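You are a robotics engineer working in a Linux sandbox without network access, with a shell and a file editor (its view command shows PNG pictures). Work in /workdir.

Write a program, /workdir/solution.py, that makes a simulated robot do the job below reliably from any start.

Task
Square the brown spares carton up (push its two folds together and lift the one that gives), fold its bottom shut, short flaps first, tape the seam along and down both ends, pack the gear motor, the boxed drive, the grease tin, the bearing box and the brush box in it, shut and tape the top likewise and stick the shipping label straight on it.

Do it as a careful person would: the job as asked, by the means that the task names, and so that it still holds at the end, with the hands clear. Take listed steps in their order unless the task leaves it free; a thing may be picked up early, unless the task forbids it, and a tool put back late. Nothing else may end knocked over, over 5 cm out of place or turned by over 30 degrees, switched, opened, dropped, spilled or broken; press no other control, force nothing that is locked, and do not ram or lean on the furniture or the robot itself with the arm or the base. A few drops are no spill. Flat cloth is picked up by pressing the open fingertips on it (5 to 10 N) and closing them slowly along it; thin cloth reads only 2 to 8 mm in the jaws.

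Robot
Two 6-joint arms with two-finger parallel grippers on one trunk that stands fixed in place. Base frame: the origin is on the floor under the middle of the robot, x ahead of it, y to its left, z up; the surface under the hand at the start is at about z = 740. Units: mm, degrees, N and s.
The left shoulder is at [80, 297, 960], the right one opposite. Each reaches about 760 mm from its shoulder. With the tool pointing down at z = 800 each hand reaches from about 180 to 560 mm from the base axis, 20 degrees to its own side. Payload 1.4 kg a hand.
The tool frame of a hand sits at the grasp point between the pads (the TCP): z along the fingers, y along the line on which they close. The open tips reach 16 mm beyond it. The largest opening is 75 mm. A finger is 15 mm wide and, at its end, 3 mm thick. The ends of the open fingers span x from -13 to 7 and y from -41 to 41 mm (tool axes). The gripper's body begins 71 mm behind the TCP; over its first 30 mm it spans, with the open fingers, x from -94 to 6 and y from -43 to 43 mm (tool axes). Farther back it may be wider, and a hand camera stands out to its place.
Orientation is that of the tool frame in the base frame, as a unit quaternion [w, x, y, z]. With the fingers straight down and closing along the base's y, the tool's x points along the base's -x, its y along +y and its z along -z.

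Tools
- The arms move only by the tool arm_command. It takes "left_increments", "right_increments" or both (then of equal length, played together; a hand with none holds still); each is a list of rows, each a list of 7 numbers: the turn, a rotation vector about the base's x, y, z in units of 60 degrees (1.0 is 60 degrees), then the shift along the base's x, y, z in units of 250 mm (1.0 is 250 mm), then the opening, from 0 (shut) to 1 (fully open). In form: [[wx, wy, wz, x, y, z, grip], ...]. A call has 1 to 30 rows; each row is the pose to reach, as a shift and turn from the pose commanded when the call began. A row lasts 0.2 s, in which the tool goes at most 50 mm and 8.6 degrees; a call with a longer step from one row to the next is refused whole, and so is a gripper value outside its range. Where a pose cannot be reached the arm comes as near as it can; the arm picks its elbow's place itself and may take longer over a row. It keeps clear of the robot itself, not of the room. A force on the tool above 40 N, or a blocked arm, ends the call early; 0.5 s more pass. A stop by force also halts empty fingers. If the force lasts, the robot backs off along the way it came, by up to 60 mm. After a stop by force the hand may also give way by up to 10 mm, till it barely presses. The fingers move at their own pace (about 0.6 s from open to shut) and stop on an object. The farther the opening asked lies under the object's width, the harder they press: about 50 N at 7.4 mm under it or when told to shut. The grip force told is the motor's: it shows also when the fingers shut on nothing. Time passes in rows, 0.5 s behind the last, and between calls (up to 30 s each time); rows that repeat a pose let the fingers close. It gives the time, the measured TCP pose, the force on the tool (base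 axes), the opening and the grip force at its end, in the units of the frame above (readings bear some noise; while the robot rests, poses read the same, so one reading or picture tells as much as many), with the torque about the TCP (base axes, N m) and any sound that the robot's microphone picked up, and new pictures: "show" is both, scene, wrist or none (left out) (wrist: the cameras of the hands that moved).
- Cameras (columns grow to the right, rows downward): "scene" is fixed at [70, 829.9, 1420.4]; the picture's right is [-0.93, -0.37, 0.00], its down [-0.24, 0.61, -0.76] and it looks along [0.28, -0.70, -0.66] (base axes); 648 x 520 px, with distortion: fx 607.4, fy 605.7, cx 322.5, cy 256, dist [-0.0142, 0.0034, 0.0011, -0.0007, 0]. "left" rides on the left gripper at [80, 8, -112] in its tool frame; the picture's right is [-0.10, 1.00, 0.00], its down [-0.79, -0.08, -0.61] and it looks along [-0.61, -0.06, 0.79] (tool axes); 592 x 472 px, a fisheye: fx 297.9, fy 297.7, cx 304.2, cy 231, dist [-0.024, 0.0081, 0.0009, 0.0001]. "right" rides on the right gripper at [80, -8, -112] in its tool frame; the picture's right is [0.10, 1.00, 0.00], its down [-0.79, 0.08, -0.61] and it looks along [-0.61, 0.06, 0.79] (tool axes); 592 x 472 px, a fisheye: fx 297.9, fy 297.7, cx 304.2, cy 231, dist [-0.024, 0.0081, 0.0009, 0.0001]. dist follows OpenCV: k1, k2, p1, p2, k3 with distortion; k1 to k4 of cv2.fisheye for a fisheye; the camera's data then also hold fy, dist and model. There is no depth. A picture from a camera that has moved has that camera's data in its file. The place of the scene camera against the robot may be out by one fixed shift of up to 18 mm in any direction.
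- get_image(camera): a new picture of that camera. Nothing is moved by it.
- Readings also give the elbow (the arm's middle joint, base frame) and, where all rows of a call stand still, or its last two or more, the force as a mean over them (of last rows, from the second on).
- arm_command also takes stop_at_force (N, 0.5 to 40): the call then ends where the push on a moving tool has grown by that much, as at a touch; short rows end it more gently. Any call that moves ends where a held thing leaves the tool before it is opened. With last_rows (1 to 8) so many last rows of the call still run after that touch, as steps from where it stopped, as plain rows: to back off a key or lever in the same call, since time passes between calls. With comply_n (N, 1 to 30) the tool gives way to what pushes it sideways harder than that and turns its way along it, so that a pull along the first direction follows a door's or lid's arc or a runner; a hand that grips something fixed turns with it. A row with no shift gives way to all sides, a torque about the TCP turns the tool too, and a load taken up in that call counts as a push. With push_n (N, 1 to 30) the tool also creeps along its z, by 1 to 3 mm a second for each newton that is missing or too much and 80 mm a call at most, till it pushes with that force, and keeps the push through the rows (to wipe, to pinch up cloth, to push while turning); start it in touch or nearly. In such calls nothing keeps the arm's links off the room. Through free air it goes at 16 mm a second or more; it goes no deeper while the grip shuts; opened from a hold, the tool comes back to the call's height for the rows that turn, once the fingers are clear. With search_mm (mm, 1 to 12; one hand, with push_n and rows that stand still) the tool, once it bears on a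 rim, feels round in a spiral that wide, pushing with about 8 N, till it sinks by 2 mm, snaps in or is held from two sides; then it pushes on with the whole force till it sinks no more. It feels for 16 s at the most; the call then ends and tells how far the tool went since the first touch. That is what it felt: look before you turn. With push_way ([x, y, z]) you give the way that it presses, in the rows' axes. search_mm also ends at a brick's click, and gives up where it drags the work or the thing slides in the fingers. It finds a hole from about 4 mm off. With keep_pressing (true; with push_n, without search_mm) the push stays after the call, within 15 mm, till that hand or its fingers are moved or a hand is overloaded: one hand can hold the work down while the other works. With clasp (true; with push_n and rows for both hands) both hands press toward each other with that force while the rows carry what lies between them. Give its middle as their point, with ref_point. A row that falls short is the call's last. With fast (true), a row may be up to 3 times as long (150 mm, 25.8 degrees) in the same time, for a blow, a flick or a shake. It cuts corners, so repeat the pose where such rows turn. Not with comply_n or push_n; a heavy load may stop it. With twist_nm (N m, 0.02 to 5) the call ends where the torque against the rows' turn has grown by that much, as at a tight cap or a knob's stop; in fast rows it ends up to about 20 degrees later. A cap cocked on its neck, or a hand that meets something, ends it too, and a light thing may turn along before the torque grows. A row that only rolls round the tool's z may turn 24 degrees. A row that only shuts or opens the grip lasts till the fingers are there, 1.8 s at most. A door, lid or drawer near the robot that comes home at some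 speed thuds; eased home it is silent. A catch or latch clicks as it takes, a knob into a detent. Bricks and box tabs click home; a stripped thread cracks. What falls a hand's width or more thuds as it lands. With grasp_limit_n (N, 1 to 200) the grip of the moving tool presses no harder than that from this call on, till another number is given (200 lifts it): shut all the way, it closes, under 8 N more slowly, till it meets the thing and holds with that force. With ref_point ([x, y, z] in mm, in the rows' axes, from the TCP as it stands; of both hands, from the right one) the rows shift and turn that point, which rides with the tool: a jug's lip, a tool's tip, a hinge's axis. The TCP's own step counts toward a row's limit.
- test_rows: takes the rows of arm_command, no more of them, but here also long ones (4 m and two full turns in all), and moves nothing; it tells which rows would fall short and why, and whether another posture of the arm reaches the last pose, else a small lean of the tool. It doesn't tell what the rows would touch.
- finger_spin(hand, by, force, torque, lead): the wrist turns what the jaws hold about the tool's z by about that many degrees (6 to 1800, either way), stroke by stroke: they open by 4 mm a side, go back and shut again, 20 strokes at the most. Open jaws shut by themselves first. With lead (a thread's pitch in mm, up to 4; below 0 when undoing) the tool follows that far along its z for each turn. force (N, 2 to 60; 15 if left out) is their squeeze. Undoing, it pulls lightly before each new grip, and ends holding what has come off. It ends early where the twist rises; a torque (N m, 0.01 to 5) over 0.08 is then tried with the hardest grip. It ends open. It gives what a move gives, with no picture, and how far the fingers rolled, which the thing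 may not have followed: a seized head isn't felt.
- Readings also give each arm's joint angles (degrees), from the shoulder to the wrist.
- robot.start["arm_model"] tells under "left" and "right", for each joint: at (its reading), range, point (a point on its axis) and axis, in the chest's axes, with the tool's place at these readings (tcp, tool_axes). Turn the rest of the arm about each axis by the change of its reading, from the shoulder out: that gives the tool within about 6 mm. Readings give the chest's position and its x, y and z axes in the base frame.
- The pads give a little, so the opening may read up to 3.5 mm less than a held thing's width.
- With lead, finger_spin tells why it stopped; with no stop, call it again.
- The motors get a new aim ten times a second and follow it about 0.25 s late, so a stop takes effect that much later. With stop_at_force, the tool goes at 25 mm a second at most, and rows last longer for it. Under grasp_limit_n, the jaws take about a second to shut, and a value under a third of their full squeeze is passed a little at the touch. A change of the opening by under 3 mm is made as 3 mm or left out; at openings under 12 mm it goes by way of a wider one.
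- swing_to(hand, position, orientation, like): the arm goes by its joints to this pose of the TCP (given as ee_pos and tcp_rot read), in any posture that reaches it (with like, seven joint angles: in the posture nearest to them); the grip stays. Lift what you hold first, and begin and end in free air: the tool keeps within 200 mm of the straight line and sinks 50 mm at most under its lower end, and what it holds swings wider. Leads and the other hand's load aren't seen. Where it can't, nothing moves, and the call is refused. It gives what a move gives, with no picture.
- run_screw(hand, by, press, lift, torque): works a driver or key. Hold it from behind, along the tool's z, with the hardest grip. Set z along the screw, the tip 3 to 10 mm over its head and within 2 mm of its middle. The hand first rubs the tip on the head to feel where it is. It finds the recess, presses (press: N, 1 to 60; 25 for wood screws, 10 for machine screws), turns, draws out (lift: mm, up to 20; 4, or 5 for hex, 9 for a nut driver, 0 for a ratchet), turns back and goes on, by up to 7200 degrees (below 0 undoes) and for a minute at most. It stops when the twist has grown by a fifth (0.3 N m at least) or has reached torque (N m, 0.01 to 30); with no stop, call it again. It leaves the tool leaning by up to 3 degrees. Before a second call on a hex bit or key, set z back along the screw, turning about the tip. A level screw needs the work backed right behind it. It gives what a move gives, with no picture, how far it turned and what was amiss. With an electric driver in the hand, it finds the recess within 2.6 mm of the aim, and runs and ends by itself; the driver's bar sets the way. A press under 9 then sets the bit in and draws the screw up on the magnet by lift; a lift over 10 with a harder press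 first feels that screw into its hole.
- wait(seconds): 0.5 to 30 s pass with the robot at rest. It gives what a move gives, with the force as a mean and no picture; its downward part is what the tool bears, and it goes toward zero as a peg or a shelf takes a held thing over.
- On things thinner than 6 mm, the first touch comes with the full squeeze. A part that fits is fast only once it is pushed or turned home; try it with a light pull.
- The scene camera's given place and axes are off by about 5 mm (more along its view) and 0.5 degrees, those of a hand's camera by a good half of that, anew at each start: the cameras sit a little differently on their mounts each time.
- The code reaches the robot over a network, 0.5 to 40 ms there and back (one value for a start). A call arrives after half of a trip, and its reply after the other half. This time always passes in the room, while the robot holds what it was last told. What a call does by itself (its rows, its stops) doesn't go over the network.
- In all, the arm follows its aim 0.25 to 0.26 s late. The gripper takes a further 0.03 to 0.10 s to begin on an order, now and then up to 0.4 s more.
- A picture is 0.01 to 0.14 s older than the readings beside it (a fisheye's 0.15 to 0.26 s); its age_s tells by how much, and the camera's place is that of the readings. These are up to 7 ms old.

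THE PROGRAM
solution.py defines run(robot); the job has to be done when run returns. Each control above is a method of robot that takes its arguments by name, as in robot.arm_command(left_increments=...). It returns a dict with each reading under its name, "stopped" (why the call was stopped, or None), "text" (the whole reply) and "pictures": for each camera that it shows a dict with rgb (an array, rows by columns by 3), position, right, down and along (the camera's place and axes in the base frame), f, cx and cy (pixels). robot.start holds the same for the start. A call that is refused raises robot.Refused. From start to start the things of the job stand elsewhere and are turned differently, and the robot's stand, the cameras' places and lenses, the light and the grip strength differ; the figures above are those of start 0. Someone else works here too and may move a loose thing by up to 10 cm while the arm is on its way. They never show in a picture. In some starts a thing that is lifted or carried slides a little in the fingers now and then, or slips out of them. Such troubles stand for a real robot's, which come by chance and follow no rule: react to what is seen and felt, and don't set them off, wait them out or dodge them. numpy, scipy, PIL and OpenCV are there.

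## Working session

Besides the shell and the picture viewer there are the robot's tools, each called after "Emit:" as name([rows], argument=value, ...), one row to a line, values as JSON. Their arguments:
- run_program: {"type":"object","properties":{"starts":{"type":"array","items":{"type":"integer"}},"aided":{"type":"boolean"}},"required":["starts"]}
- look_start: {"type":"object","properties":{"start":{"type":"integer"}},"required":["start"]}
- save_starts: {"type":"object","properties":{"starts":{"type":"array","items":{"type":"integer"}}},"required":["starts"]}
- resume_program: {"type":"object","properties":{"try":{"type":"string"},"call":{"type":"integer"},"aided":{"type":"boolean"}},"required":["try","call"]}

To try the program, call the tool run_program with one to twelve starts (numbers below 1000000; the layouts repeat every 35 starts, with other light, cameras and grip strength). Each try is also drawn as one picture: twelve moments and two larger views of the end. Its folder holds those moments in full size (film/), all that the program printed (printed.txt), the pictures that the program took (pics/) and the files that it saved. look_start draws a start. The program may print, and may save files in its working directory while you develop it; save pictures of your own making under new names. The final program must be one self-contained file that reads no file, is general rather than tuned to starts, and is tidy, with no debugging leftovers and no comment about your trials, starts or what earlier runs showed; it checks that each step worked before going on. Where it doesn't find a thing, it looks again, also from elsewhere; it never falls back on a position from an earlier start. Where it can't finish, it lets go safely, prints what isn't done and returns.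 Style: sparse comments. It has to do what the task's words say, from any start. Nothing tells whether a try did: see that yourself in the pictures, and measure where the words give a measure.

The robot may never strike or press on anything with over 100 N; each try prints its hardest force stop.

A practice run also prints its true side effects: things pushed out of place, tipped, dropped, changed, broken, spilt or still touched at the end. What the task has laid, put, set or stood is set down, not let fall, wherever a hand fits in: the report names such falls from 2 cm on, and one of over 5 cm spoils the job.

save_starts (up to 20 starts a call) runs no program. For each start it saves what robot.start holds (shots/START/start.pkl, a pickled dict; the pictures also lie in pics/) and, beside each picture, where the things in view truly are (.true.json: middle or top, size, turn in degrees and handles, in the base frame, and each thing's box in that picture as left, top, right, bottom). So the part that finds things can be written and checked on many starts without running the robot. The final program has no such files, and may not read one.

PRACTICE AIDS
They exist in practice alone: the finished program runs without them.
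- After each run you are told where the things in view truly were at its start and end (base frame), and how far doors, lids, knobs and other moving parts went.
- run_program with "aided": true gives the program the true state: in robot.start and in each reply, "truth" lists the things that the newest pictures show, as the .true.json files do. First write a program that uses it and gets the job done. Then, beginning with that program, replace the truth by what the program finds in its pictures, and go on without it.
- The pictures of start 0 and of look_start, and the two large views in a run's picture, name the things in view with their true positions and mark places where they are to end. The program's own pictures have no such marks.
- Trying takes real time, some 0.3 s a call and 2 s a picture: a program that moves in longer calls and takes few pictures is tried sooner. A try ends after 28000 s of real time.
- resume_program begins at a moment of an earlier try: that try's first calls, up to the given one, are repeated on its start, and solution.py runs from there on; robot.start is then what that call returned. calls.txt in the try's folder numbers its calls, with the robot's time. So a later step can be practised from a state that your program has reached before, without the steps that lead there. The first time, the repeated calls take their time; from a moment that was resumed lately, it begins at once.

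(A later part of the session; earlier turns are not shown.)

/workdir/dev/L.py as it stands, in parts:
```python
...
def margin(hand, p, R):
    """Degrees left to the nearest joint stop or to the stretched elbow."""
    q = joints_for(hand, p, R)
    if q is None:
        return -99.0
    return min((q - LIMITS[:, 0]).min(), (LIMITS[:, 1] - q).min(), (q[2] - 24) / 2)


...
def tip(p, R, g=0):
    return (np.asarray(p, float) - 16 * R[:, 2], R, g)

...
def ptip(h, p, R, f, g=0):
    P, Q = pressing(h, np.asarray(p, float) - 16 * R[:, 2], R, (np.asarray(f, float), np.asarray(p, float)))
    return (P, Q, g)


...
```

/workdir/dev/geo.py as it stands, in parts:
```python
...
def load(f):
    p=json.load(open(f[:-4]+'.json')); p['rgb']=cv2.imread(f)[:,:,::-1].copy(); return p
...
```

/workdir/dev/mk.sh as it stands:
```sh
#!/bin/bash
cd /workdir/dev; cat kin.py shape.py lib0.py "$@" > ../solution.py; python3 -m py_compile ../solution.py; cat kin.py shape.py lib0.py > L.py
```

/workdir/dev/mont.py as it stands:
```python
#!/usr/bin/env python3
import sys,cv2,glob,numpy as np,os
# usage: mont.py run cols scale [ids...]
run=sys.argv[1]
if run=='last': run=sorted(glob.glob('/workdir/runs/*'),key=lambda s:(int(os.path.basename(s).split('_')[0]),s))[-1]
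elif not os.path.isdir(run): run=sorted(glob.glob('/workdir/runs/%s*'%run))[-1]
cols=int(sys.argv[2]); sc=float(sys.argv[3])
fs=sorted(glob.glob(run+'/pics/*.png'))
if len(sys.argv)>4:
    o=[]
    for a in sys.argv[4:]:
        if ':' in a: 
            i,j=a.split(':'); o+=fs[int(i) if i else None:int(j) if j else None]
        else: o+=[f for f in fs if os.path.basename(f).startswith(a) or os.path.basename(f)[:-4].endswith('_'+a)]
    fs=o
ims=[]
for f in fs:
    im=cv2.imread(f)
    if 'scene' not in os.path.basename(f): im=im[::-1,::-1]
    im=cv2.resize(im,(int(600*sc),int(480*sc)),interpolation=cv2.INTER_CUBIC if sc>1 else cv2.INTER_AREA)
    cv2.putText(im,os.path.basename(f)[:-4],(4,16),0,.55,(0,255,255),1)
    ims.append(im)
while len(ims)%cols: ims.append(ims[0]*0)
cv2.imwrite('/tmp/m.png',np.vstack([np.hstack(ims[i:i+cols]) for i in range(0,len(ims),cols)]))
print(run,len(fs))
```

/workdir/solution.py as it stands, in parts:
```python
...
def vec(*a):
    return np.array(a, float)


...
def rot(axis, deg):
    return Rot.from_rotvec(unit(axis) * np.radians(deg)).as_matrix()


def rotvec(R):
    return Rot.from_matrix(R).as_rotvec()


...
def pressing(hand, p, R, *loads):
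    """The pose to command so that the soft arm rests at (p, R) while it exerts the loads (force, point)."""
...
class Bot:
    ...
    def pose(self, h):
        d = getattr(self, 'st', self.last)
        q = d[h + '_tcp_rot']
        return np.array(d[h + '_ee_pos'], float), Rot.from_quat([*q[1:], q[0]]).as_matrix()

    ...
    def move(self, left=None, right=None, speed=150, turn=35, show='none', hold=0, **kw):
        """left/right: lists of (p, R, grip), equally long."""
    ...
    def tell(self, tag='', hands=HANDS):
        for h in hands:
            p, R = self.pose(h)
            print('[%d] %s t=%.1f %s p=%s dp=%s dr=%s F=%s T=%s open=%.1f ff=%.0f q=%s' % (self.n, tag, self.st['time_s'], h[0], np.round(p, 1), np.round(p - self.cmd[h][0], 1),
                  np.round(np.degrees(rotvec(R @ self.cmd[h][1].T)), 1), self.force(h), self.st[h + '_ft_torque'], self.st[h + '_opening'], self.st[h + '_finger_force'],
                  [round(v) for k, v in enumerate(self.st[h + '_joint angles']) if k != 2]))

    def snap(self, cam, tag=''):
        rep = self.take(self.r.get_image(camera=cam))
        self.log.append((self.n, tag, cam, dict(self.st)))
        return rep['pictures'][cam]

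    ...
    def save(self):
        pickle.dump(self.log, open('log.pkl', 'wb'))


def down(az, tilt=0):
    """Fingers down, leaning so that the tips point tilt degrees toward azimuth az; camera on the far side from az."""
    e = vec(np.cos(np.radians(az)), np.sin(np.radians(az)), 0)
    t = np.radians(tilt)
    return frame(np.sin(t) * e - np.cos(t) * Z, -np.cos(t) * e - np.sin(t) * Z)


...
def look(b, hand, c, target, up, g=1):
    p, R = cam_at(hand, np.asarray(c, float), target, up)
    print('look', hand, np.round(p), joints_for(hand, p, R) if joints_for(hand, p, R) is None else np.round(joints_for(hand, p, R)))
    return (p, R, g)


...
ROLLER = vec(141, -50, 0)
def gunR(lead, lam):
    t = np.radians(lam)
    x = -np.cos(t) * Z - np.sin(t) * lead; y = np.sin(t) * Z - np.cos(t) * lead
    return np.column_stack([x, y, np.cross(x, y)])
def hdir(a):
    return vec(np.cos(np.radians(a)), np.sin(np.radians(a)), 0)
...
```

View /tmp/m.png

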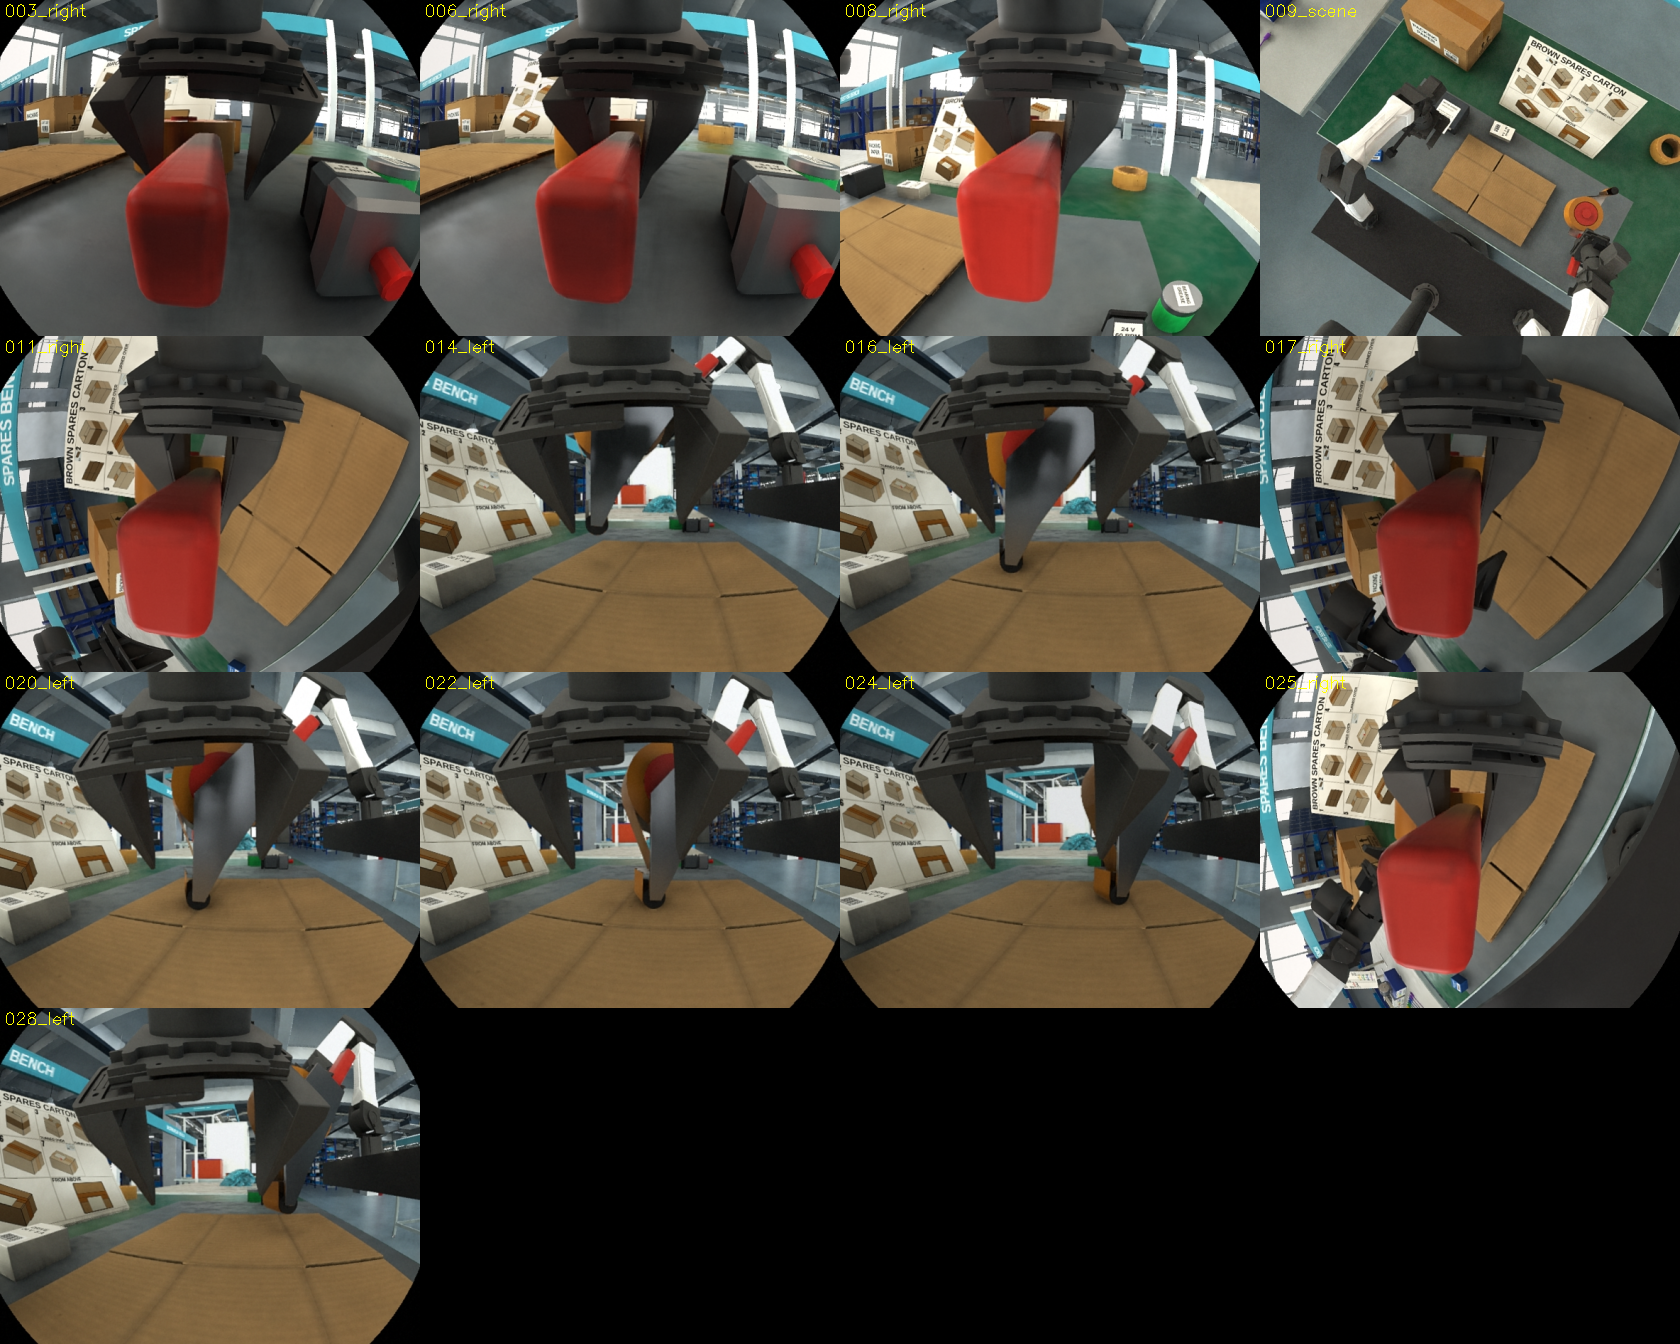

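```bash
cd /workdir/dev; cat > gunlib.py <<'EOF'
beta = 38
gp, gR = vec(-55, -17, -10), down(0, beta)
def gun(c, G, f=(0,0,0), w=3.8):
    p, R = c + G @ (gp - ROLLER), G @ gR
    return (*pressing('right', p, R, (vec(*f), c), (w * Z, c + G @ (vec(20,-10,0) - ROLLER))), 0)
def roller(b):
    p, R = b.pose('right'); G = R @ gR.T
    return np.round(p - G @ (gp - ROLLER), 1)
def slerp(A, B, f):
    return Rot.from_rotvec(f * rotvec(B @ A.T)).as_matrix() @ A
G0 = rot(Z, 10); c0 = vec(409,-296,769) + G0 @ ROLLER
def takegun(b):
    p, R, _ = gun(c0, G0, w=0)
    b.move(right=[(p + 110*Z, R, .8)]); b.move(right=[(p, R, .8)], speed=80, hold=1)
    b.move(right=[(p, R, 0)], hold=4)
    b.move(right=[gun(c0 + 5*Z, G0), gun(c0 + 150*Z, G0)], speed=80)
EOF
cat > e8.py <<'EOF'
def run(robot):
    b = Bot(robot)
    takegun(b)
    lead = -hdir(20); G = gunR(lead, 45); c = vec(470, -20, 767)
    b.move(right=[gun(vec(540,-200,900), slerp(G0, G, .5)), gun(c + 50*Z, G)])
    L = look(b, 'left', vec(400, 200, 830), vec(430, -30, 845), Z)
    b.move(left=[(vec(330,260,950), down(-40,20), 1), L])
    def trial(c, lead, lam, f):
        G = gunR(lead, lam)
        b.move(right=[gun(c + 20*Z, G)]); b.move(right=[gun(c, G), gun(c, G, (0,0,-f))], speed=40, hold=8)
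        b.move(right=[gun(c + 30 * lead, G, 1.5*lead - f*Z)], speed=20, hold=1); b.tell('lam %d' % lam, ['right']); print(roller(b))
        b.move(right=[gun(c + 35 * lead + 15*Z, G)], speed=40); b.snap('left')
    trial(c, lead, 45, 15)
    trial(c + 40*lead, lead, 70, 12)
    trial(c + 60*lead, lead, 20, 12)
    lead2 = hdir(10); c2 = vec(390, -120, 765)
    G2 = gunR(lead2, -30); G = gunR(lead, 45)
    b.move(right=[gun(c + 80*Z, G), gun(vec(540,-200,900), slerp(G0, G, .5)), gun(vec(560,-220,900), G0), gun(vec(520,-180,880), slerp(G0, G2, .5)), gun(c2 + 50*Z, G2)])
    trial(c2, lead2, -15, 10)
    trial(c2, lead2, -30, 10)
    trial(c2, lead2, -40, 10)
    b.snap('scene')
    b.save()
EOF
./mk.sh gunlib.py e8.py; cat > dry.py <<'EOF'
# dry run of solution.py with an ideal robot
import sys,pickle,json,numpy as np,importlib.util
from scipy.spatial.transform import Rotation as Rot
st=pickle.load(open('/workdir/shots/%s/start.pkl'%(sys.argv[1] if len(sys.argv)>1 else 5),'rb'))
class Any(dict):
    def __missing__(s,k): return Any(now=0,centre=[0,0,0],yaw=0,tilt=0)
class R:
    Refused=RuntimeError
    def __init__(s):
        s.start=dict(st); s.start['truth']=json.load(open('/workdir/shots/5/pics/000_scene.true.json'))['things']; s.s=dict(s.start); s.s['text']=''; s.s['stopped']=None
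    def arm_command(s,**k):
        for h in('left','right'):
            r=k.get(h+'_increments')
            if r:
                A=np.vstack([np.zeros(7),r]); assert len(r)<=30
                assert np.linalg.norm(np.diff(A[:,3:6],axis=0),axis=1).max()*250<=50
                r=r[-1]; q=s.s[h+'_tcp_rot']; Q=(Rot.from_rotvec(np.radians(60)*np.array(r[:3]))*Rot.from_quat([*q[1:],q[0]])).as_quat()
                s.s[h+'_tcp_rot']=[Q[3],*Q[:3]]; s.s[h+'_ee_pos']=list(np.array(s.s[h+'_ee_pos'])+250*np.array(r[3:6])); s.s[h+'_opening']=75*r[6]; n=len(A)
        s.s['time_s']+=n*.2+.3
        return dict(s.s)
    def get_image(s,camera): return dict(s.s)
    def wait(s,seconds): return dict(s.s)
sp=importlib.util.spec_from_file_location('sol','/workdir/solution.py'); m=importlib.util.module_from_spec(sp); sp.loader.exec_module(m)
import os; os.chdir('/tmp'); m.run(R())
EOF
python3 dry.py | cut -c1-200
```

```text
look left [418.  63. 834.] [ 20.  27. 119.  -0.  42. -42.]
[9] lam 45 t=24.3 r p=[286.7 -80.2 863.2] dp=[0. 0. 0.] dr=[ 0.  0. -0.] F=[ 0.6 -0.8 -0.2] T=[0.02, -0.03, 0.0] open=0.0 ff=0 q=[-24, 6, 105, 69, 91, -24]
[316.5 -96.6 667.1]
!! REACH right 2 19 [269. -82. 878.] [ 12.96192717  37.91439119 165.3472006  -94.70063349  30.02672546
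  84.91901121]
[14] lam 70 t=35.7 r p=[ 211.9 -100.9  827.8] dp=[0. 0. 0.] dr=[ 0.  0. -0.] F=[ 0.6 -0.8 -0.2] T=[0.02, -0.03, 0.0] open=0.0 ff=0 q=[-24, 6, 105, 69, 91, -24]
[318.  -70.6 662.1]
!! REACH right 8 9 [235. -94. 891.] [ 11.52811075  33.59441331 173.97465327 -97.75110282  28.63732783
  83.76772418]
[19] lam 20 t=47.3 r p=[328.5 -67.4 920.8] dp=[0. 0. 0.] dr=[ 0.  0. -0.] F=[ 0.6 -0.8 -0.2] T=[0.02, -0.03, 0.0] open=0.0 ff=0 q=[-24, 6, 105, 69, 91, -24]
[331.8 -97.8 724.2]
!! REACH right 34 35 [ 271. -155.  982.] [ 63.85693431  29.14632056  98.55375606  94.67556885 137.82959448
  -3.54944043]
!! REACH right 2 3 [ 313. -148.  980.] [ 56.30948238  35.91226741  85.83676548  97.80989174 133.40385003
 -21.68614037]
!! REACH right 0 16 [ 313. -148.  974.] [ 56.30948238  36.42103393  86.60181171  96.54143605 133.40385003
 -21.68614037]
!! REACH right 0 11 [ 303. -142.  924.] [ 55.96083798  40.13594035  88.37212602  89.22645339 125.86852167
 -25.10163197]
[26] lam -15 t=65.3 r p=[ 335.5 -134.8  922.6] dp=[0. 0. 0.] dr=[ 0. -0. -0.] F=[ 0.6 -0.8 -0.2] T=[0.02, -0.03, 0.0] open=0.0 ff=0 q=[-24, 6, 105, 69, 91, -24]
[ 404.2 -104.3  738.4]
!! REACH right 6 7 [ 347. -142.  976.] [ 52.64302827  40.96963544  77.77831892  97.7502954  135.74775383
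 -25.68165219]
!! REACH right 0 3 [ 322. -146.  968.] [ 55.97740288  36.94693057  87.14356268  93.49556879 136.67755073
 -19.10218125]
!! REACH right 0 16 [ 271. -155.  945.] [ 63.85693431  32.93676287 101.90845661  87.57108142 137.82959448
  -3.54944043]
[31] lam -30 t=74.5 r p=[ 286.7 -147.1  898.1] dp=[0. 0. 0.] dr=[ 0. -0. -0.] F=[ 0.6 -0.8 -0.2] T=[0.02, -0.03, 0.0] open=0.0 ff=0 q=[-24, 6, 105, 69, 91, -24]
[ 392.3 -115.9  732.3]
[36] lam -40 t=83.7 r p=[ 260.3 -154.3  875.9] dp=[0. 0. 0.] dr=[ 0. -0. -0.] F=[ 0.6 -0.8 -0.2] T=[0.02, -0.03, 0.0] open=0.0 ff=0 q=[-24, 6, 105, 69, 91, -24]
[ 390.4 -123.6  728.5]
```

```bash
cd /workdir/dev; cat > /tmp/t.py <<'EOF'
import sys; sys.path.insert(0,'/workdir/dev')
from L import *
exec(open('/workdir/dev/gunlib.py').read())
o=[]
for a in range(-180,180,15):
  for x in (330,400,470):
    for y in (-140,-70,0):
      m=min(margin('right',*gun(vec(x,y,767+h),gunR(hdir(a),lam),f)[:2]) for lam in (-15,-40) for h,f in ((0,(0,0,-10)),(40,(0,0,0))))
      o.append((round(m),a,x,y))
print(sorted(o)[::-1][:14])
EOF
python3 /tmp/t.py
```

```text
[(26, 45, 470, 0), (25, 45, 470, -70), (24, 30, 470, -140), (23, 45, 400, -70), (20, 60, 330, 0), (19, 60, 400, 0), (17, 45, 400, 0), (17, 30, 400, -140), (15, 45, 330, -70), (11, 45, 470, -140), (11, 45, 330, -140), (11, 30, 470, -70), (10, 60, 470, 0), (5, 45, 400, -140)]
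```

```bash
cd /workdir/dev; python3 - <<'EOF'
s=open('e8.py').read()
s=s.replace("    trial(c + 40*lead, lead, 70, 12)\n    trial(c + 60*lead, lead, 20, 12)\n","    trial(c + 40*lead, lead, 20, 12)\n")
s=s.replace("lead2 = hdir(10); c2 = vec(390, -120, 765)","lead2 = hdir(40); c2 = vec(440, -100, 766)")
s=s.replace("    b.move(right=[gun(c + 80*Z, G)","    b.move(left=[(vec(330,260,950), down(-40,20), 1), look(b, 'left', vec(300, 230, 860), vec(440, -100, 880), Z)])\n    b.move(right=[gun(c + 80*Z, G)")
open('e8.py','w').write(s)
EOF
./mk.sh gunlib.py e8.py; python3 dry.py | grep -A1 -E "REACH|look"
```

```text
look left [418.  63. 834.] [ 20.  27. 119.  -0.  42. -42.]
[9] lam 45 t=24.3 r p=[286.7 -80.2 863.2] dp=[0. 0. 0.] dr=[ 0.  0. -0.] F=[ 0.6 -0.8 -0.2] T=[0.02, -0.03, 0.0] open=0.0 ff=0 q=[-24, 6, 105, 69, 91, -24]
--
look left [354. 103. 863.] [ 20.   4. 144. -13.  53. -26.]
[22] lam -15 t=58.6 r p=[ 395.3 -142.5  917.7] dp=[0. 0. 0.] dr=[ 0. -0. -0.] F=[ 0.6 -0.8 -0.2] T=[0.02, -0.03, 0.0] open=0.0 ff=0 q=[-24, 6, 105, 69, 91, -24]
```

Emit:
run_program(starts=[5], aided=true)

```text
start 5: the program ran to its end; ended at 83 s after 35 calls; force stops 0; side effects: so gun is still touched; picture: runs/015_start5/film.png
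truly, at the start (base frame, mm): brown spares carton middle [385.0, 80.0, 742.0], turned -90.0 degrees; gear motor middle [311.0, -405.0, 760.0], turned -94.0 degrees; brown spares carton inside top [340.0, 80.0, 823.0], turned -90.0 degrees; boxed drive middle [587.0, 87.0, 756.0], turned -173.0 degrees; grease tin middle [374.0, -472.0, 760.0], turned 178.0 degrees; bearing box middle [252.0, 440.0, 754.0], turned -60.0 degrees; brush box middle [502.0, 400.0, 751.0], turned -91.0 degrees; shipping label middle [505.0, 295.0, 815.0], turned -90.0 degrees; label feeder middle [531.0, 295.0, 777.0], turned -90.0 degrees; brown spares carton left wall middle [385.0, 115.0, 748.0], turned to 2.0 degrees (shut 90.0, open 0.0); red tape gun middle [409.0, -296.0, 769.0], turned 10.0 degrees; brown spares carton left bottom flap middle [298.0, 115.0, 748.0], turned to 0.0 degrees (shut 90.0, open 0.0); brown spares carton left top flap middle [472.0, 115.0, 748.0], turned to 0.0 degrees (shut 90.0, open 0.0); brown spares carton front bottom flap middle [294.0, 80.0, 742.0], turned to 0.0 degrees (shut 90.0, open 0.0); brown spares carton front top flap middle [476.0, 80.0, 742.0], turned to 0.0 degrees (shut 90.0, open 0.0); brown spares carton right bottom flap middle [298.0, -115.0, 745.0], turned to -0.0 degrees (shut 90.0, open 0.0)
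truly, at the end (base frame, mm): brown spares carton middle [385.0, 80.0, 742.0], turned -90.0 degrees; gear motor middle [311.0, -405.0, 760.0], turned -94.0 degrees; brown spares carton inside top [340.0, 80.0, 823.0], turned -90.0 degrees; boxed drive middle [587.0, 87.0, 756.0], turned -173.0 degrees; grease tin middle [374.0, -472.0, 760.0], turned 178.0 degrees; bearing box middle [252.0, 440.0, 754.0], turned -60.0 degrees; brush box middle [502.0, 400.0, 751.0], turned -91.0 degrees; shipping label middle [505.0, 295.0, 815.0], turned -90.0 degrees; red tape gun middle [368.0, -164.0, 848.0], turned 46.0 degrees; brown spares carton left wall middle [385.0, 115.0, 748.0], turned to 2.0 degrees (shut 90.0, open 0.0); brown spares carton left bottom flap middle [297.0, 115.0, 748.0], turned to 0.0 degrees (shut 90.0, open 0.0); brown spares carton front bottom flap middle [293.0, 80.0, 742.0], turned to -0.0 degrees (shut 90.0, open 0.0); brown spares carton left top flap middle [472.0, 115.0, 748.0], turned to 0.0 degrees (shut 90.0, open 0.0); brown spares carton front top flap middle [476.0, 80.0, 742.0], turned to 0.0 degrees (shut 90.0, open 0.0); brown spares carton right bottom flap middle [298.0, -115.0, 745.0], turned to 0.0 degrees (shut 90.0, open 0.0); brown spares carton back wall middle [385.0, -80.0, 751.0], turned to 178.0 degrees (shut 90.0, open 0.0)
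truly, parts that move: brown spares carton left wall turns from 90 (shut) to 0 (open) degrees: 2 at the start, 2 to 2 on the way, 2 at the end; brown spares carton left bottom flap turns from 90 (shut) to 0 (open) degrees: 0 at the start, 0 to 0 on the way, 0 at the end; brown spares carton left top flap turns from 90 (shut) to 0 (open) degrees: 0 at the start, 0 to 0 on the way, 0 at the end; brown spares carton front bottom flap turns from 90 (shut) to 0 (open) degrees: 0 at the start, 0 to 0 on the way, -0 at the end; brown spares carton front top flap turns from 90 (shut) to 0 (open) degrees: 0 at the start, 0 to 0 on the way, 0 at the end; brown spares carton right bottom flap turns from 90 (shut) to 0 (open) degrees: -0 at the start, -0 to -0 on the way, 0 at the end; brown spares carton right wall turns from 90 (shut) to 0 (open) degrees: 2 at the start, 2 to 2 on the way, 2 at the end; brown spares carton back wall turns from 90 (shut) to 0 (open) degrees: 178 at the start, 178 to 178 on the way, 178 at the end
look left [418.  63. 834.] [ 20.  27. 119.  -0.  42. -42.]
[9] lam 45 t=24.9 r p=[329.5 -60.2 922.7] dp=[42.8 20.  59.5] dr=[ 10.6 -24.4   6.1] F=[ 2.   0.7 10.8] T=[0.32, -1.6, -0.03] open=22.6 ff=52 q=[15, 11, 140, -10, 36, 84]
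[437.2 -35.1 757.2]
[14] lam 20 t=36.9 r p=[367.2 -46.8 962.9] dp=[19.9 13.8 43.8] dr=[ 9.  -9.6  2.1] F=[0.9 0.  9.8] T=[-0.13, -0.57, 0.0] open=21.8 ff=52 q=[16, 19, 110, 36, 37, 84]
[403.5 -45.7 767.2]
look left [354. 103. 863.] [ 20.   4. 144. -13.  53. -26.]
[22] lam -15 t=59.7 r p=[ 407.7 -138.5  946.8] dp=[12.4  4.  29.1] dr=[ 2.9 -9.6 -2.2] F=[-0.1 -0.7  5.5] T=[0.54, -0.47, -0.03] open=21.8 ff=52 q=[49, 24, 107, 45, 143, -74]
[468.9 -72.  769.5]
[27] lam -30 t=70.0 r p=[ 368.  -178.8  925.6] dp=[10.3 -2.6 37.2] dr=[  1.3 -11.6  -3.9] F=[-3.5 -3.3  8.7] T=[0.7, -0.42, 0.11] open=21.8 ff=52 q=[51, 14, 131, 22, 149, -72]
[ 459.6 -100.6  767.2]
[32] lam -40 t=80.3 r p=[ 349.5 -189.9  895. ] dp=[11.5  4.7 31.7] dr=[  5.7 -12.1  -4.7] F=[-2.4 -1.6  6.9] T=[0.74, -0.78, 0.12] open=22.2 ff=52 q=[53, 13, 144, 0, 150, -71]
[457.3 -89.6 761.1]
```

```bash
cd /workdir; dev/mont.py last 3 0.9 3:
```

```text
/workdir/runs/015_start5 6
```

View /tmp/m.png

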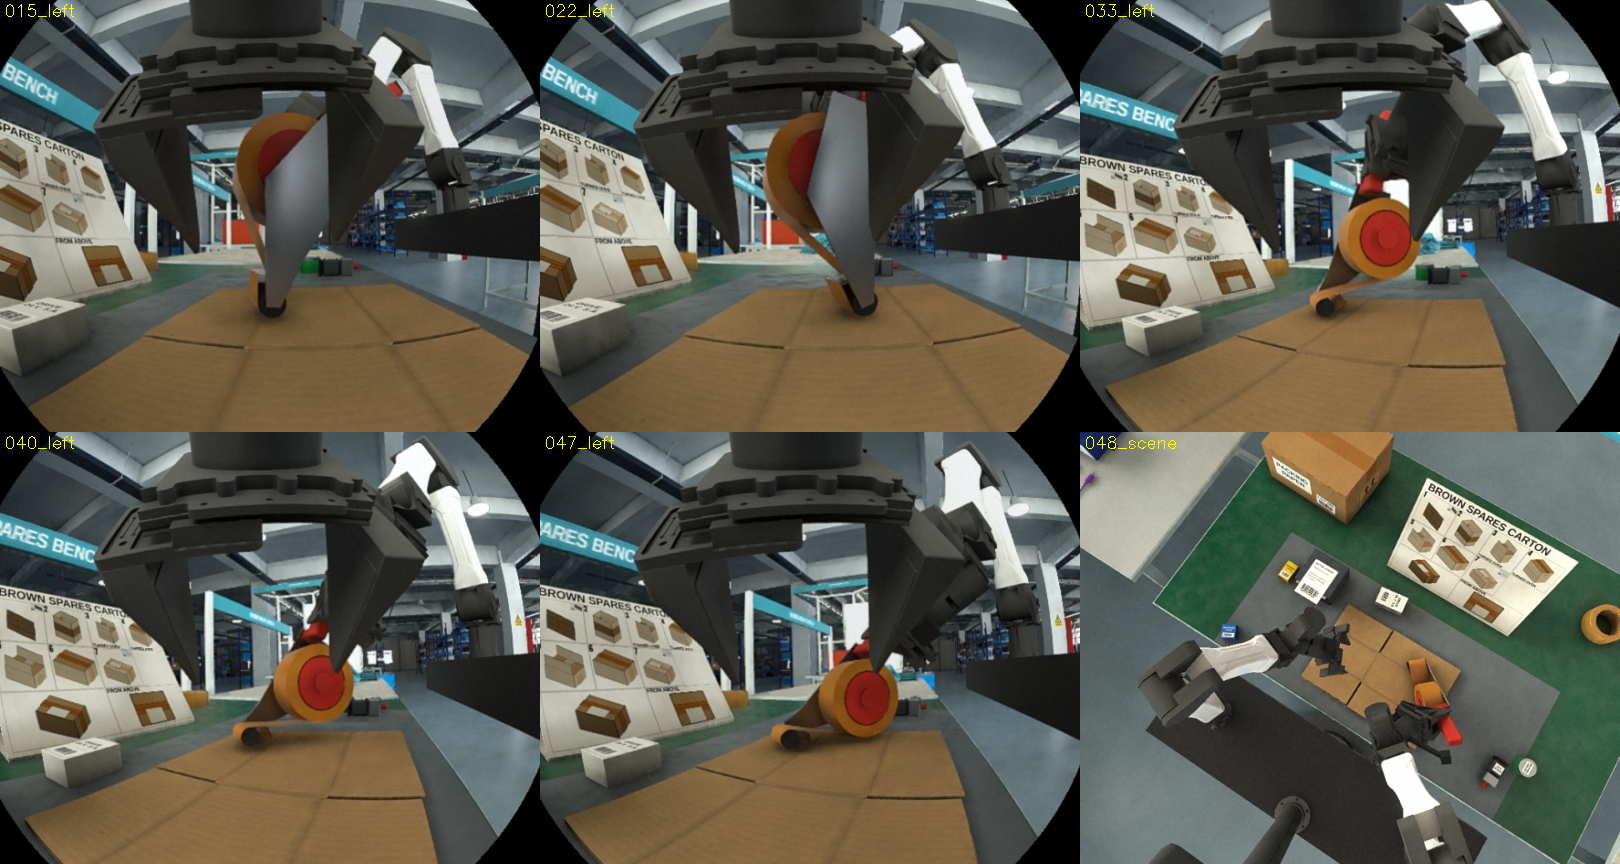

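```bash
cd /workdir/dev; cat > e8.py <<'EOF'
def run(robot):
    b = Bot(robot)
    takegun(b)
    lead = -hdir(10); G = gunR(lead, 45); c = vec(400, 118, 763)
    b.move(left=[(vec(330,420,950), down(-40,20), 1)])
    b.move(right=[gun(vec(540,-200,900), slerp(G0, G, .5)), gun(c + 50*Z, G)])
    L = look(b, 'left', vec(330, 340, 860), vec(390, 115, 870), Z)
    b.move(left=[L])
    def trial(c, lead, lam, f, n=30):
        G = gunR(lead, lam)
        b.move(right=[gun(c + 20*Z, G)]); b.move(right=[gun(c, G), gun(c, G, (0,0,-f))], speed=40, hold=8)
        b.move(right=[gun(c + n * lead, G, 1.5*lead - f*Z)], speed=20, hold=1); b.tell('lam %d' % lam, ['right']); print(roller(b)); b.snap('left')
        b.move(right=[gun(c + (n + 5) * lead + 15*Z, G)], speed=40); b.snap('left')
    trial(c, lead, 45, 8, 50)
    trial(vec(500,0,765), -hdir(50), 45, 8, 30)
    b.snap('scene')
    b.save()
EOF
./mk.sh gunlib.py e8.py; python3 dry.py | grep -A1 -E "REACH|look"
```

```text
!! REACH right 17 18 [ 290.  116. 1012.] [ 49.9307559    7.67044301 134.14206488 -32.14652169  70.58691671
 118.26594521]
look left [365. 207. 861.] [ -3.   9. 133.  22.  37. -64.]
!! REACH right 0 2 [290. 116. 997.] [ 49.9307559   10.26895415 135.5429703  -36.11259581  70.58691671
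 118.26594521]
!! REACH right 14 23 [271.  91. 879.] [ 49.9307559   20.18441389 140.45489062 -32.28940227  70.7742979
 121.20249364]
!! REACH right 14 16 [213.  79. 874.] [ 56.84300293  14.49960118 149.68014562 -35.02893493  74.56629826
 125.15205835]
--
!! REACH right 0 14 [215.  81. 881.] [ 56.89394462  13.68538379 149.68262657 -35.67860833  74.81743684
 124.95836131]
!! REACH right 8 9 [421. -77. 966.] [10.08749155 53.51793434 59.74145984 87.44628986 24.22549069 13.77737897]
[16] lam 45 t=38.2 r p=[ 383.7 -116.8  905.9] dp=[0. 0. 0.] dr=[-0.  0.  0.] F=[ 0.6 -0.8 -0.2] T=[0.02, -0.03, 0.0] open=0.0 ff=0 q=[-24, 6, 105, 69, 91, -24]
```

```bash
cd /workdir/dev; sed -i 's/lead = -hdir(10); G/lead = -hdir(30); G/; s/c = vec(400, 118, 763)/c = vec(405, 125, 763)/; s/-hdir(50), 45, 8, 30/-hdir(35), 45, 8, 30/; s/trial(c, lead, 45, 8, 50)/trial(c, lead, 45, 8, 40)/' e8.py; ./mk.sh gunlib.py e8.py; python3 dry.py | grep -A1 -E "REACH|look"
```

```text
look left [365. 207. 861.] [ -3.   9. 133.  22.  37. -64.]
[10] lam 45 t=25.0 r p=[244.9  39.7 886.6] dp=[0. 0. 0.] dr=[ 0.  0. -0.] F=[ 0.6 -0.8 -0.2] T=[0.02, -0.03, 0.0] open=0.0 ff=0 q=[-24, 6, 105, 69, 91, -24]
```

Emit:
run_program(starts=[5], aided=true)

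```text
start 5: the program ran to its end; ended at 39 s after 20 calls; force stops 0; side effects: so gun is still touched; picture: runs/016_start5/film.png
truly, at the start (base frame, mm): brown spares carton middle [385.0, 80.0, 742.0], turned -90.0 degrees; gear motor middle [311.0, -405.0, 760.0], turned -94.0 degrees; brown spares carton inside top [340.0, 80.0, 823.0], turned -90.0 degrees; boxed drive middle [587.0, 87.0, 756.0], turned -173.0 degrees; grease tin middle [374.0, -472.0, 760.0], turned 178.0 degrees; bearing box middle [252.0, 440.0, 754.0], turned -60.0 degrees; brush box middle [502.0, 400.0, 751.0], turned -91.0 degrees; shipping label middle [505.0, 295.0, 815.0], turned -90.0 degrees; label feeder middle [531.0, 295.0, 777.0], turned -90.0 degrees; brown spares carton left wall middle [385.0, 115.0, 748.0], turned to 2.0 degrees (shut 90.0, open 0.0); red tape gun middle [409.0, -296.0, 769.0], turned 10.0 degrees; brown spares carton left bottom flap middle [298.0, 115.0, 748.0], turned to 0.0 degrees (shut 90.0, open 0.0); brown spares carton left top flap middle [472.0, 115.0, 748.0], turned to 0.0 degrees (shut 90.0, open 0.0); brown spares carton front bottom flap middle [294.0, 80.0, 742.0], turned to 0.0 degrees (shut 90.0, open 0.0); brown spares carton front top flap middle [476.0, 80.0, 742.0], turned to 0.0 degrees (shut 90.0, open 0.0); brown spares carton right bottom flap middle [298.0, -115.0, 745.0], turned to -0.0 degrees (shut 90.0, open 0.0)
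truly, at the end (base frame, mm): brown spares carton middle [385.0, 80.0, 742.0], turned -90.0 degrees; gear motor middle [311.0, -405.0, 760.0], turned -94.0 degrees; brown spares carton inside top [340.0, 80.0, 823.0], turned -90.0 degrees; boxed drive middle [587.0, 87.0, 756.0], turned -173.0 degrees; grease tin middle [374.0, -472.0, 760.0], turned 178.0 degrees; bearing box middle [252.0, 440.0, 754.0], turned -60.0 degrees; brush box middle [502.0, 400.0, 751.0], turned -91.0 degrees; shipping label middle [505.0, 295.0, 815.0], turned -90.0 degrees; red tape gun middle [418.0, -62.0, 912.0], turned 35.0 degrees; brown spares carton left wall middle [385.0, 115.0, 748.0], turned to 2.0 degrees (shut 90.0, open 0.0); brown spares carton left bottom flap middle [298.0, 115.0, 748.0], turned to 0.0 degrees (shut 90.0, open 0.0); brown spares carton left top flap middle [472.0, 115.0, 748.0], turned to 0.0 degrees (shut 90.0, open 0.0); brown spares carton back wall middle [385.0, -80.0, 751.0], turned to 178.0 degrees (shut 90.0, open 0.0); brown spares carton front bottom flap middle [294.0, 80.0, 742.0], turned to 0.0 degrees (shut 90.0, open 0.0); brown spares carton back bottom flap middle [294.0, -80.0, 751.0], turned to 0.0 degrees (shut 90.0, open 0.0); label feeder middle [531.0, 295.0, 777.0], turned -90.0 degrees
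truly, parts that move: brown spares carton left wall turns from 90 (shut) to 0 (open) degrees: 2 at the start, 2 to 2 on the way, 2 at the end; brown spares carton left bottom flap turns from 90 (shut) to 0 (open) degrees: 0 at the start, 0 to 0 on the way, 0 at the end; brown spares carton left top flap turns from 90 (shut) to 0 (open) degrees: 0 at the start, 0 to 0 on the way, 0 at the end; brown spares carton front bottom flap turns from 90 (shut) to 0 (open) degrees: 0 at the start, 0 to 0 on the way, 0 at the end; brown spares carton front top flap turns from 90 (shut) to 0 (open) degrees: 0 at the start, 0 to 0 on the way, 0 at the end; brown spares carton right bottom flap turns from 90 (shut) to 0 (open) degrees: -0 at the start, -0 to -0 on the way, -0 at the end; brown spares carton right wall turns from 90 (shut) to 0 (open) degrees: 2 at the start, 2 to 2 on the way, 2 at the end; brown spares carton back wall turns from 90 (shut) to 0 (open) degrees: 178 at the start, 178 to 178 on the way, 178 at the end
look left [365. 207. 861.] [ -3.   9. 133.  22.  37. -64.]
[10] lam 45 t=25.7 r p=[264.6  57.8 927.9] dp=[19.7 18.1 41.3] dr=[  9.3 -13.2   2.6] F=[0.5 1.2 4.2] T=[0.3, -0.91, 0.05] open=21.8 ff=52 q=[39, 16, 138, -26, 44, 98]
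[370.2 110.  767.5]
[16] lam 45 t=37.1 r p=[375.3 -74.1 925.4] dp=[16.8  8.7 25.7] dr=[  6.9 -10.2   2.1] F=[0.6 1.8 4. ] T=[0.35, -0.78, 0.06] open=21.8 ff=52 q=[11, 30, 107, 34, 27, 49]
[474.4 -18.8 762. ]
```

```bash
cd /workdir; dev/mont.py last 3 0.9 3:
```

```text
/workdir/runs/016_start5 5
```

View /tmp/m.png

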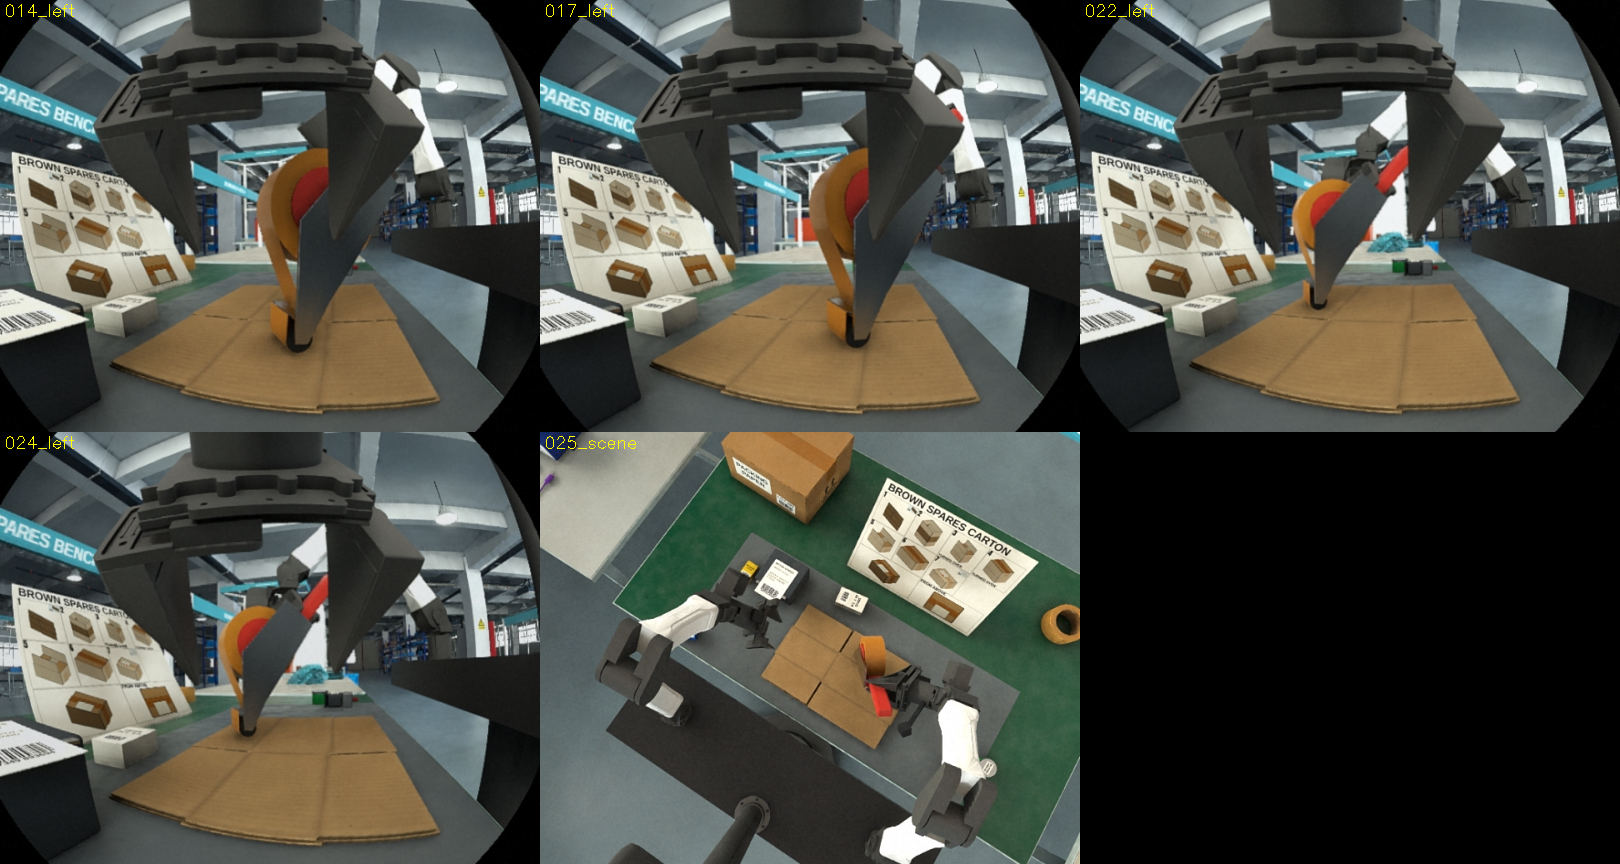

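```bash
cd /workdir/dev; cat > e9.py <<'EOF'
def run(robot):
    b = Bot(robot)
    R = down(-35, 35); T = vec(549.4, -303.4, 768); n = hdir(64)
    b.move(right=[tip(T + 35*n + 120*Z, R), tip(T + 35*n, R)], hold=1); b.snap('right')
    b.move(right=[tip(T + 8*n, R), ptip('right', T + 5*n, R, -2.5*n)], speed=20, hold=5); b.tell('', ['right']); b.snap('right')
    b.move(right=[tip(T + 25*n, R)], speed=20, hold=1); b.tell('', ['right']); b.snap('right')
    b.move(right=[tip(T + 70*n + 20*Z, R)], speed=20, hold=1); b.tell('', ['right']); b.snap('right')
    b.save()
EOF
./mk.sh gunlib.py e9.py; python3 dry.py | grep -A1 -E "REACH|look"
```

```text
(no output)
```

Emit:
run_program(starts=[5], aided=true)

```text
start 5: the program ran to its end; ended at 14 s after 8 calls; force stops 0; side effects: none; picture: runs/017_start5/film.png
truly, at the start (base frame, mm): brown spares carton middle [385.0, 80.0, 742.0], turned -90.0 degrees; gear motor middle [311.0, -405.0, 760.0], turned -94.0 degrees; brown spares carton inside top [340.0, 80.0, 823.0], turned -90.0 degrees; boxed drive middle [587.0, 87.0, 756.0], turned -173.0 degrees; grease tin middle [374.0, -472.0, 760.0], turned 178.0 degrees; bearing box middle [252.0, 440.0, 754.0], turned -60.0 degrees; brush box middle [502.0, 400.0, 751.0], turned -91.0 degrees; shipping label middle [505.0, 295.0, 815.0], turned -90.0 degrees; label feeder middle [531.0, 295.0, 777.0], turned -90.0 degrees; brown spares carton left wall middle [385.0, 115.0, 748.0], turned to 2.0 degrees (shut 90.0, open 0.0); red tape gun middle [409.0, -296.0, 769.0], turned 10.0 degrees; brown spares carton left bottom flap middle [298.0, 115.0, 748.0], turned to 0.0 degrees (shut 90.0, open 0.0); brown spares carton left top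 flap middle [472.0, 115.0, 748.0], turned to 0.0 degrees (shut 90.0, open 0.0); brown spares carton front bottom flap middle [294.0, 80.0, 742.0], turned to 0.0 degrees (shut 90.0, open 0.0); brown spares carton front top flap middle [476.0, 80.0, 742.0], turned to 0.0 degrees (shut 90.0, open 0.0); brown spares carton right bottom flap middle [298.0, -115.0, 745.0], turned to -0.0 degrees (shut 90.0, open 0.0)
truly, at the end (base frame, mm): brown spares carton middle [385.0, 80.0, 742.0], turned -90.0 degrees; gear motor middle [311.0, -405.0, 760.0], turned -94.0 degrees; brown spares carton inside top [340.0, 80.0, 823.0], turned -90.0 degrees; boxed drive middle [587.0, 87.0, 756.0], turned -173.0 degrees; grease tin middle [374.0, -472.0, 760.0], turned 178.0 degrees; bearing box middle [252.0, 440.0, 754.0], turned -60.0 degrees; brush box middle [502.0, 400.0, 751.0], turned -91.0 degrees; shipping label middle [505.0, 295.0, 815.0], turned -90.0 degrees; red tape gun middle [406.0, -298.0, 769.0], turned 5.0 degrees; brown spares carton back top flap middle [476.0, -80.0, 751.0], turned to 0.0 degrees (shut 90.0, open 0.0); label feeder middle [531.0, 295.0, 777.0], turned -90.0 degrees; brown spares carton back wall middle [385.0, -80.0, 751.0], turned to 178.0 degrees (shut 90.0, open 0.0); brown spares carton left wall middle [385.0, 115.0, 748.0], turned to 2.0 degrees (shut 90.0, open 0.0); brown spares carton left bottom flap middle [298.0, 115.0, 748.0], turned to 0.0 degrees (shut 90.0, open 0.0); leaflet middle [779.0, -50.0, 873.0], turned -90.0 degrees; brown spares carton left top flap middle [472.0, 115.0, 748.0], turned to 0.0 degrees (shut 90.0, open 0.0)
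truly, parts that move: brown spares carton left wall turns from 90 (shut) to 0 (open) degrees: 2 at the start, 2 to 2 on the way, 2 at the end; brown spares carton left bottom flap turns from 90 (shut) to 0 (open) degrees: 0 at the start, 0 to 0 on the way, 0 at the end; brown spares carton left top flap turns from 90 (shut) to 0 (open) degrees: 0 at the start, 0 to 0 on the way, 0 at the end; brown spares carton front bottom flap turns from 90 (shut) to 0 (open) degrees: 0 at the start, 0 to 0 on the way, 0 at the end; brown spares carton front top flap turns from 90 (shut) to 0 (open) degrees: 0 at the start, 0 to 0 on the way, 0 at the end; brown spares carton right bottom flap turns from 90 (shut) to 0 (open) degrees: -0 at the start, -0 to -0 on the way, -0 at the end; brown spares carton back top flap turns from 90 (shut) to 0 (open) degrees: 0 at the start, 0 to 0 on the way, 0 at the end; brown spares carton right wall turns from 90 (shut) to 0 (open) degrees: 2 at the start, 2 to 2 on the way, 2 at the end
[3]  t=7.9 r p=[ 539.2 -302.2  778.3] dp=[5.6 6.  1.2] dr=[ 0.9 -1.1  0.5] F=[0.5 0.2 0.4] T=[0.0, -0.02, 0.02] open=0.0 ff=40 q=[5, 43, 97, 13, 113, 34]
[5]  t=10.6 r p=[ 552.1 -277.8  783.1] dp=[-0.7 -2.1  2. ] dr=[-0.2  0.  -0.1] F=[-1.1 -0.2 -0.1] T=[-0.02, 0.01, 0.03] open=0.0 ff=40 q=[7, 44, 94, 15, 113, 37]
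[7]  t=14.0 r p=[ 572.5 -235.8  803.6] dp=[-0.1 -0.6  2.5] dr=[ 0.3 -0.2  0.1] F=[-1.4 -0.4 -0.3] T=[0.02, 0.04, 0.01] open=0.0 ff=40 q=[12, 47, 82, 25, 114, 41]
```

```bash
cd /workdir; dev/mont.py last 2 1 3:
```

```text
/workdir/runs/017_start5 4
```

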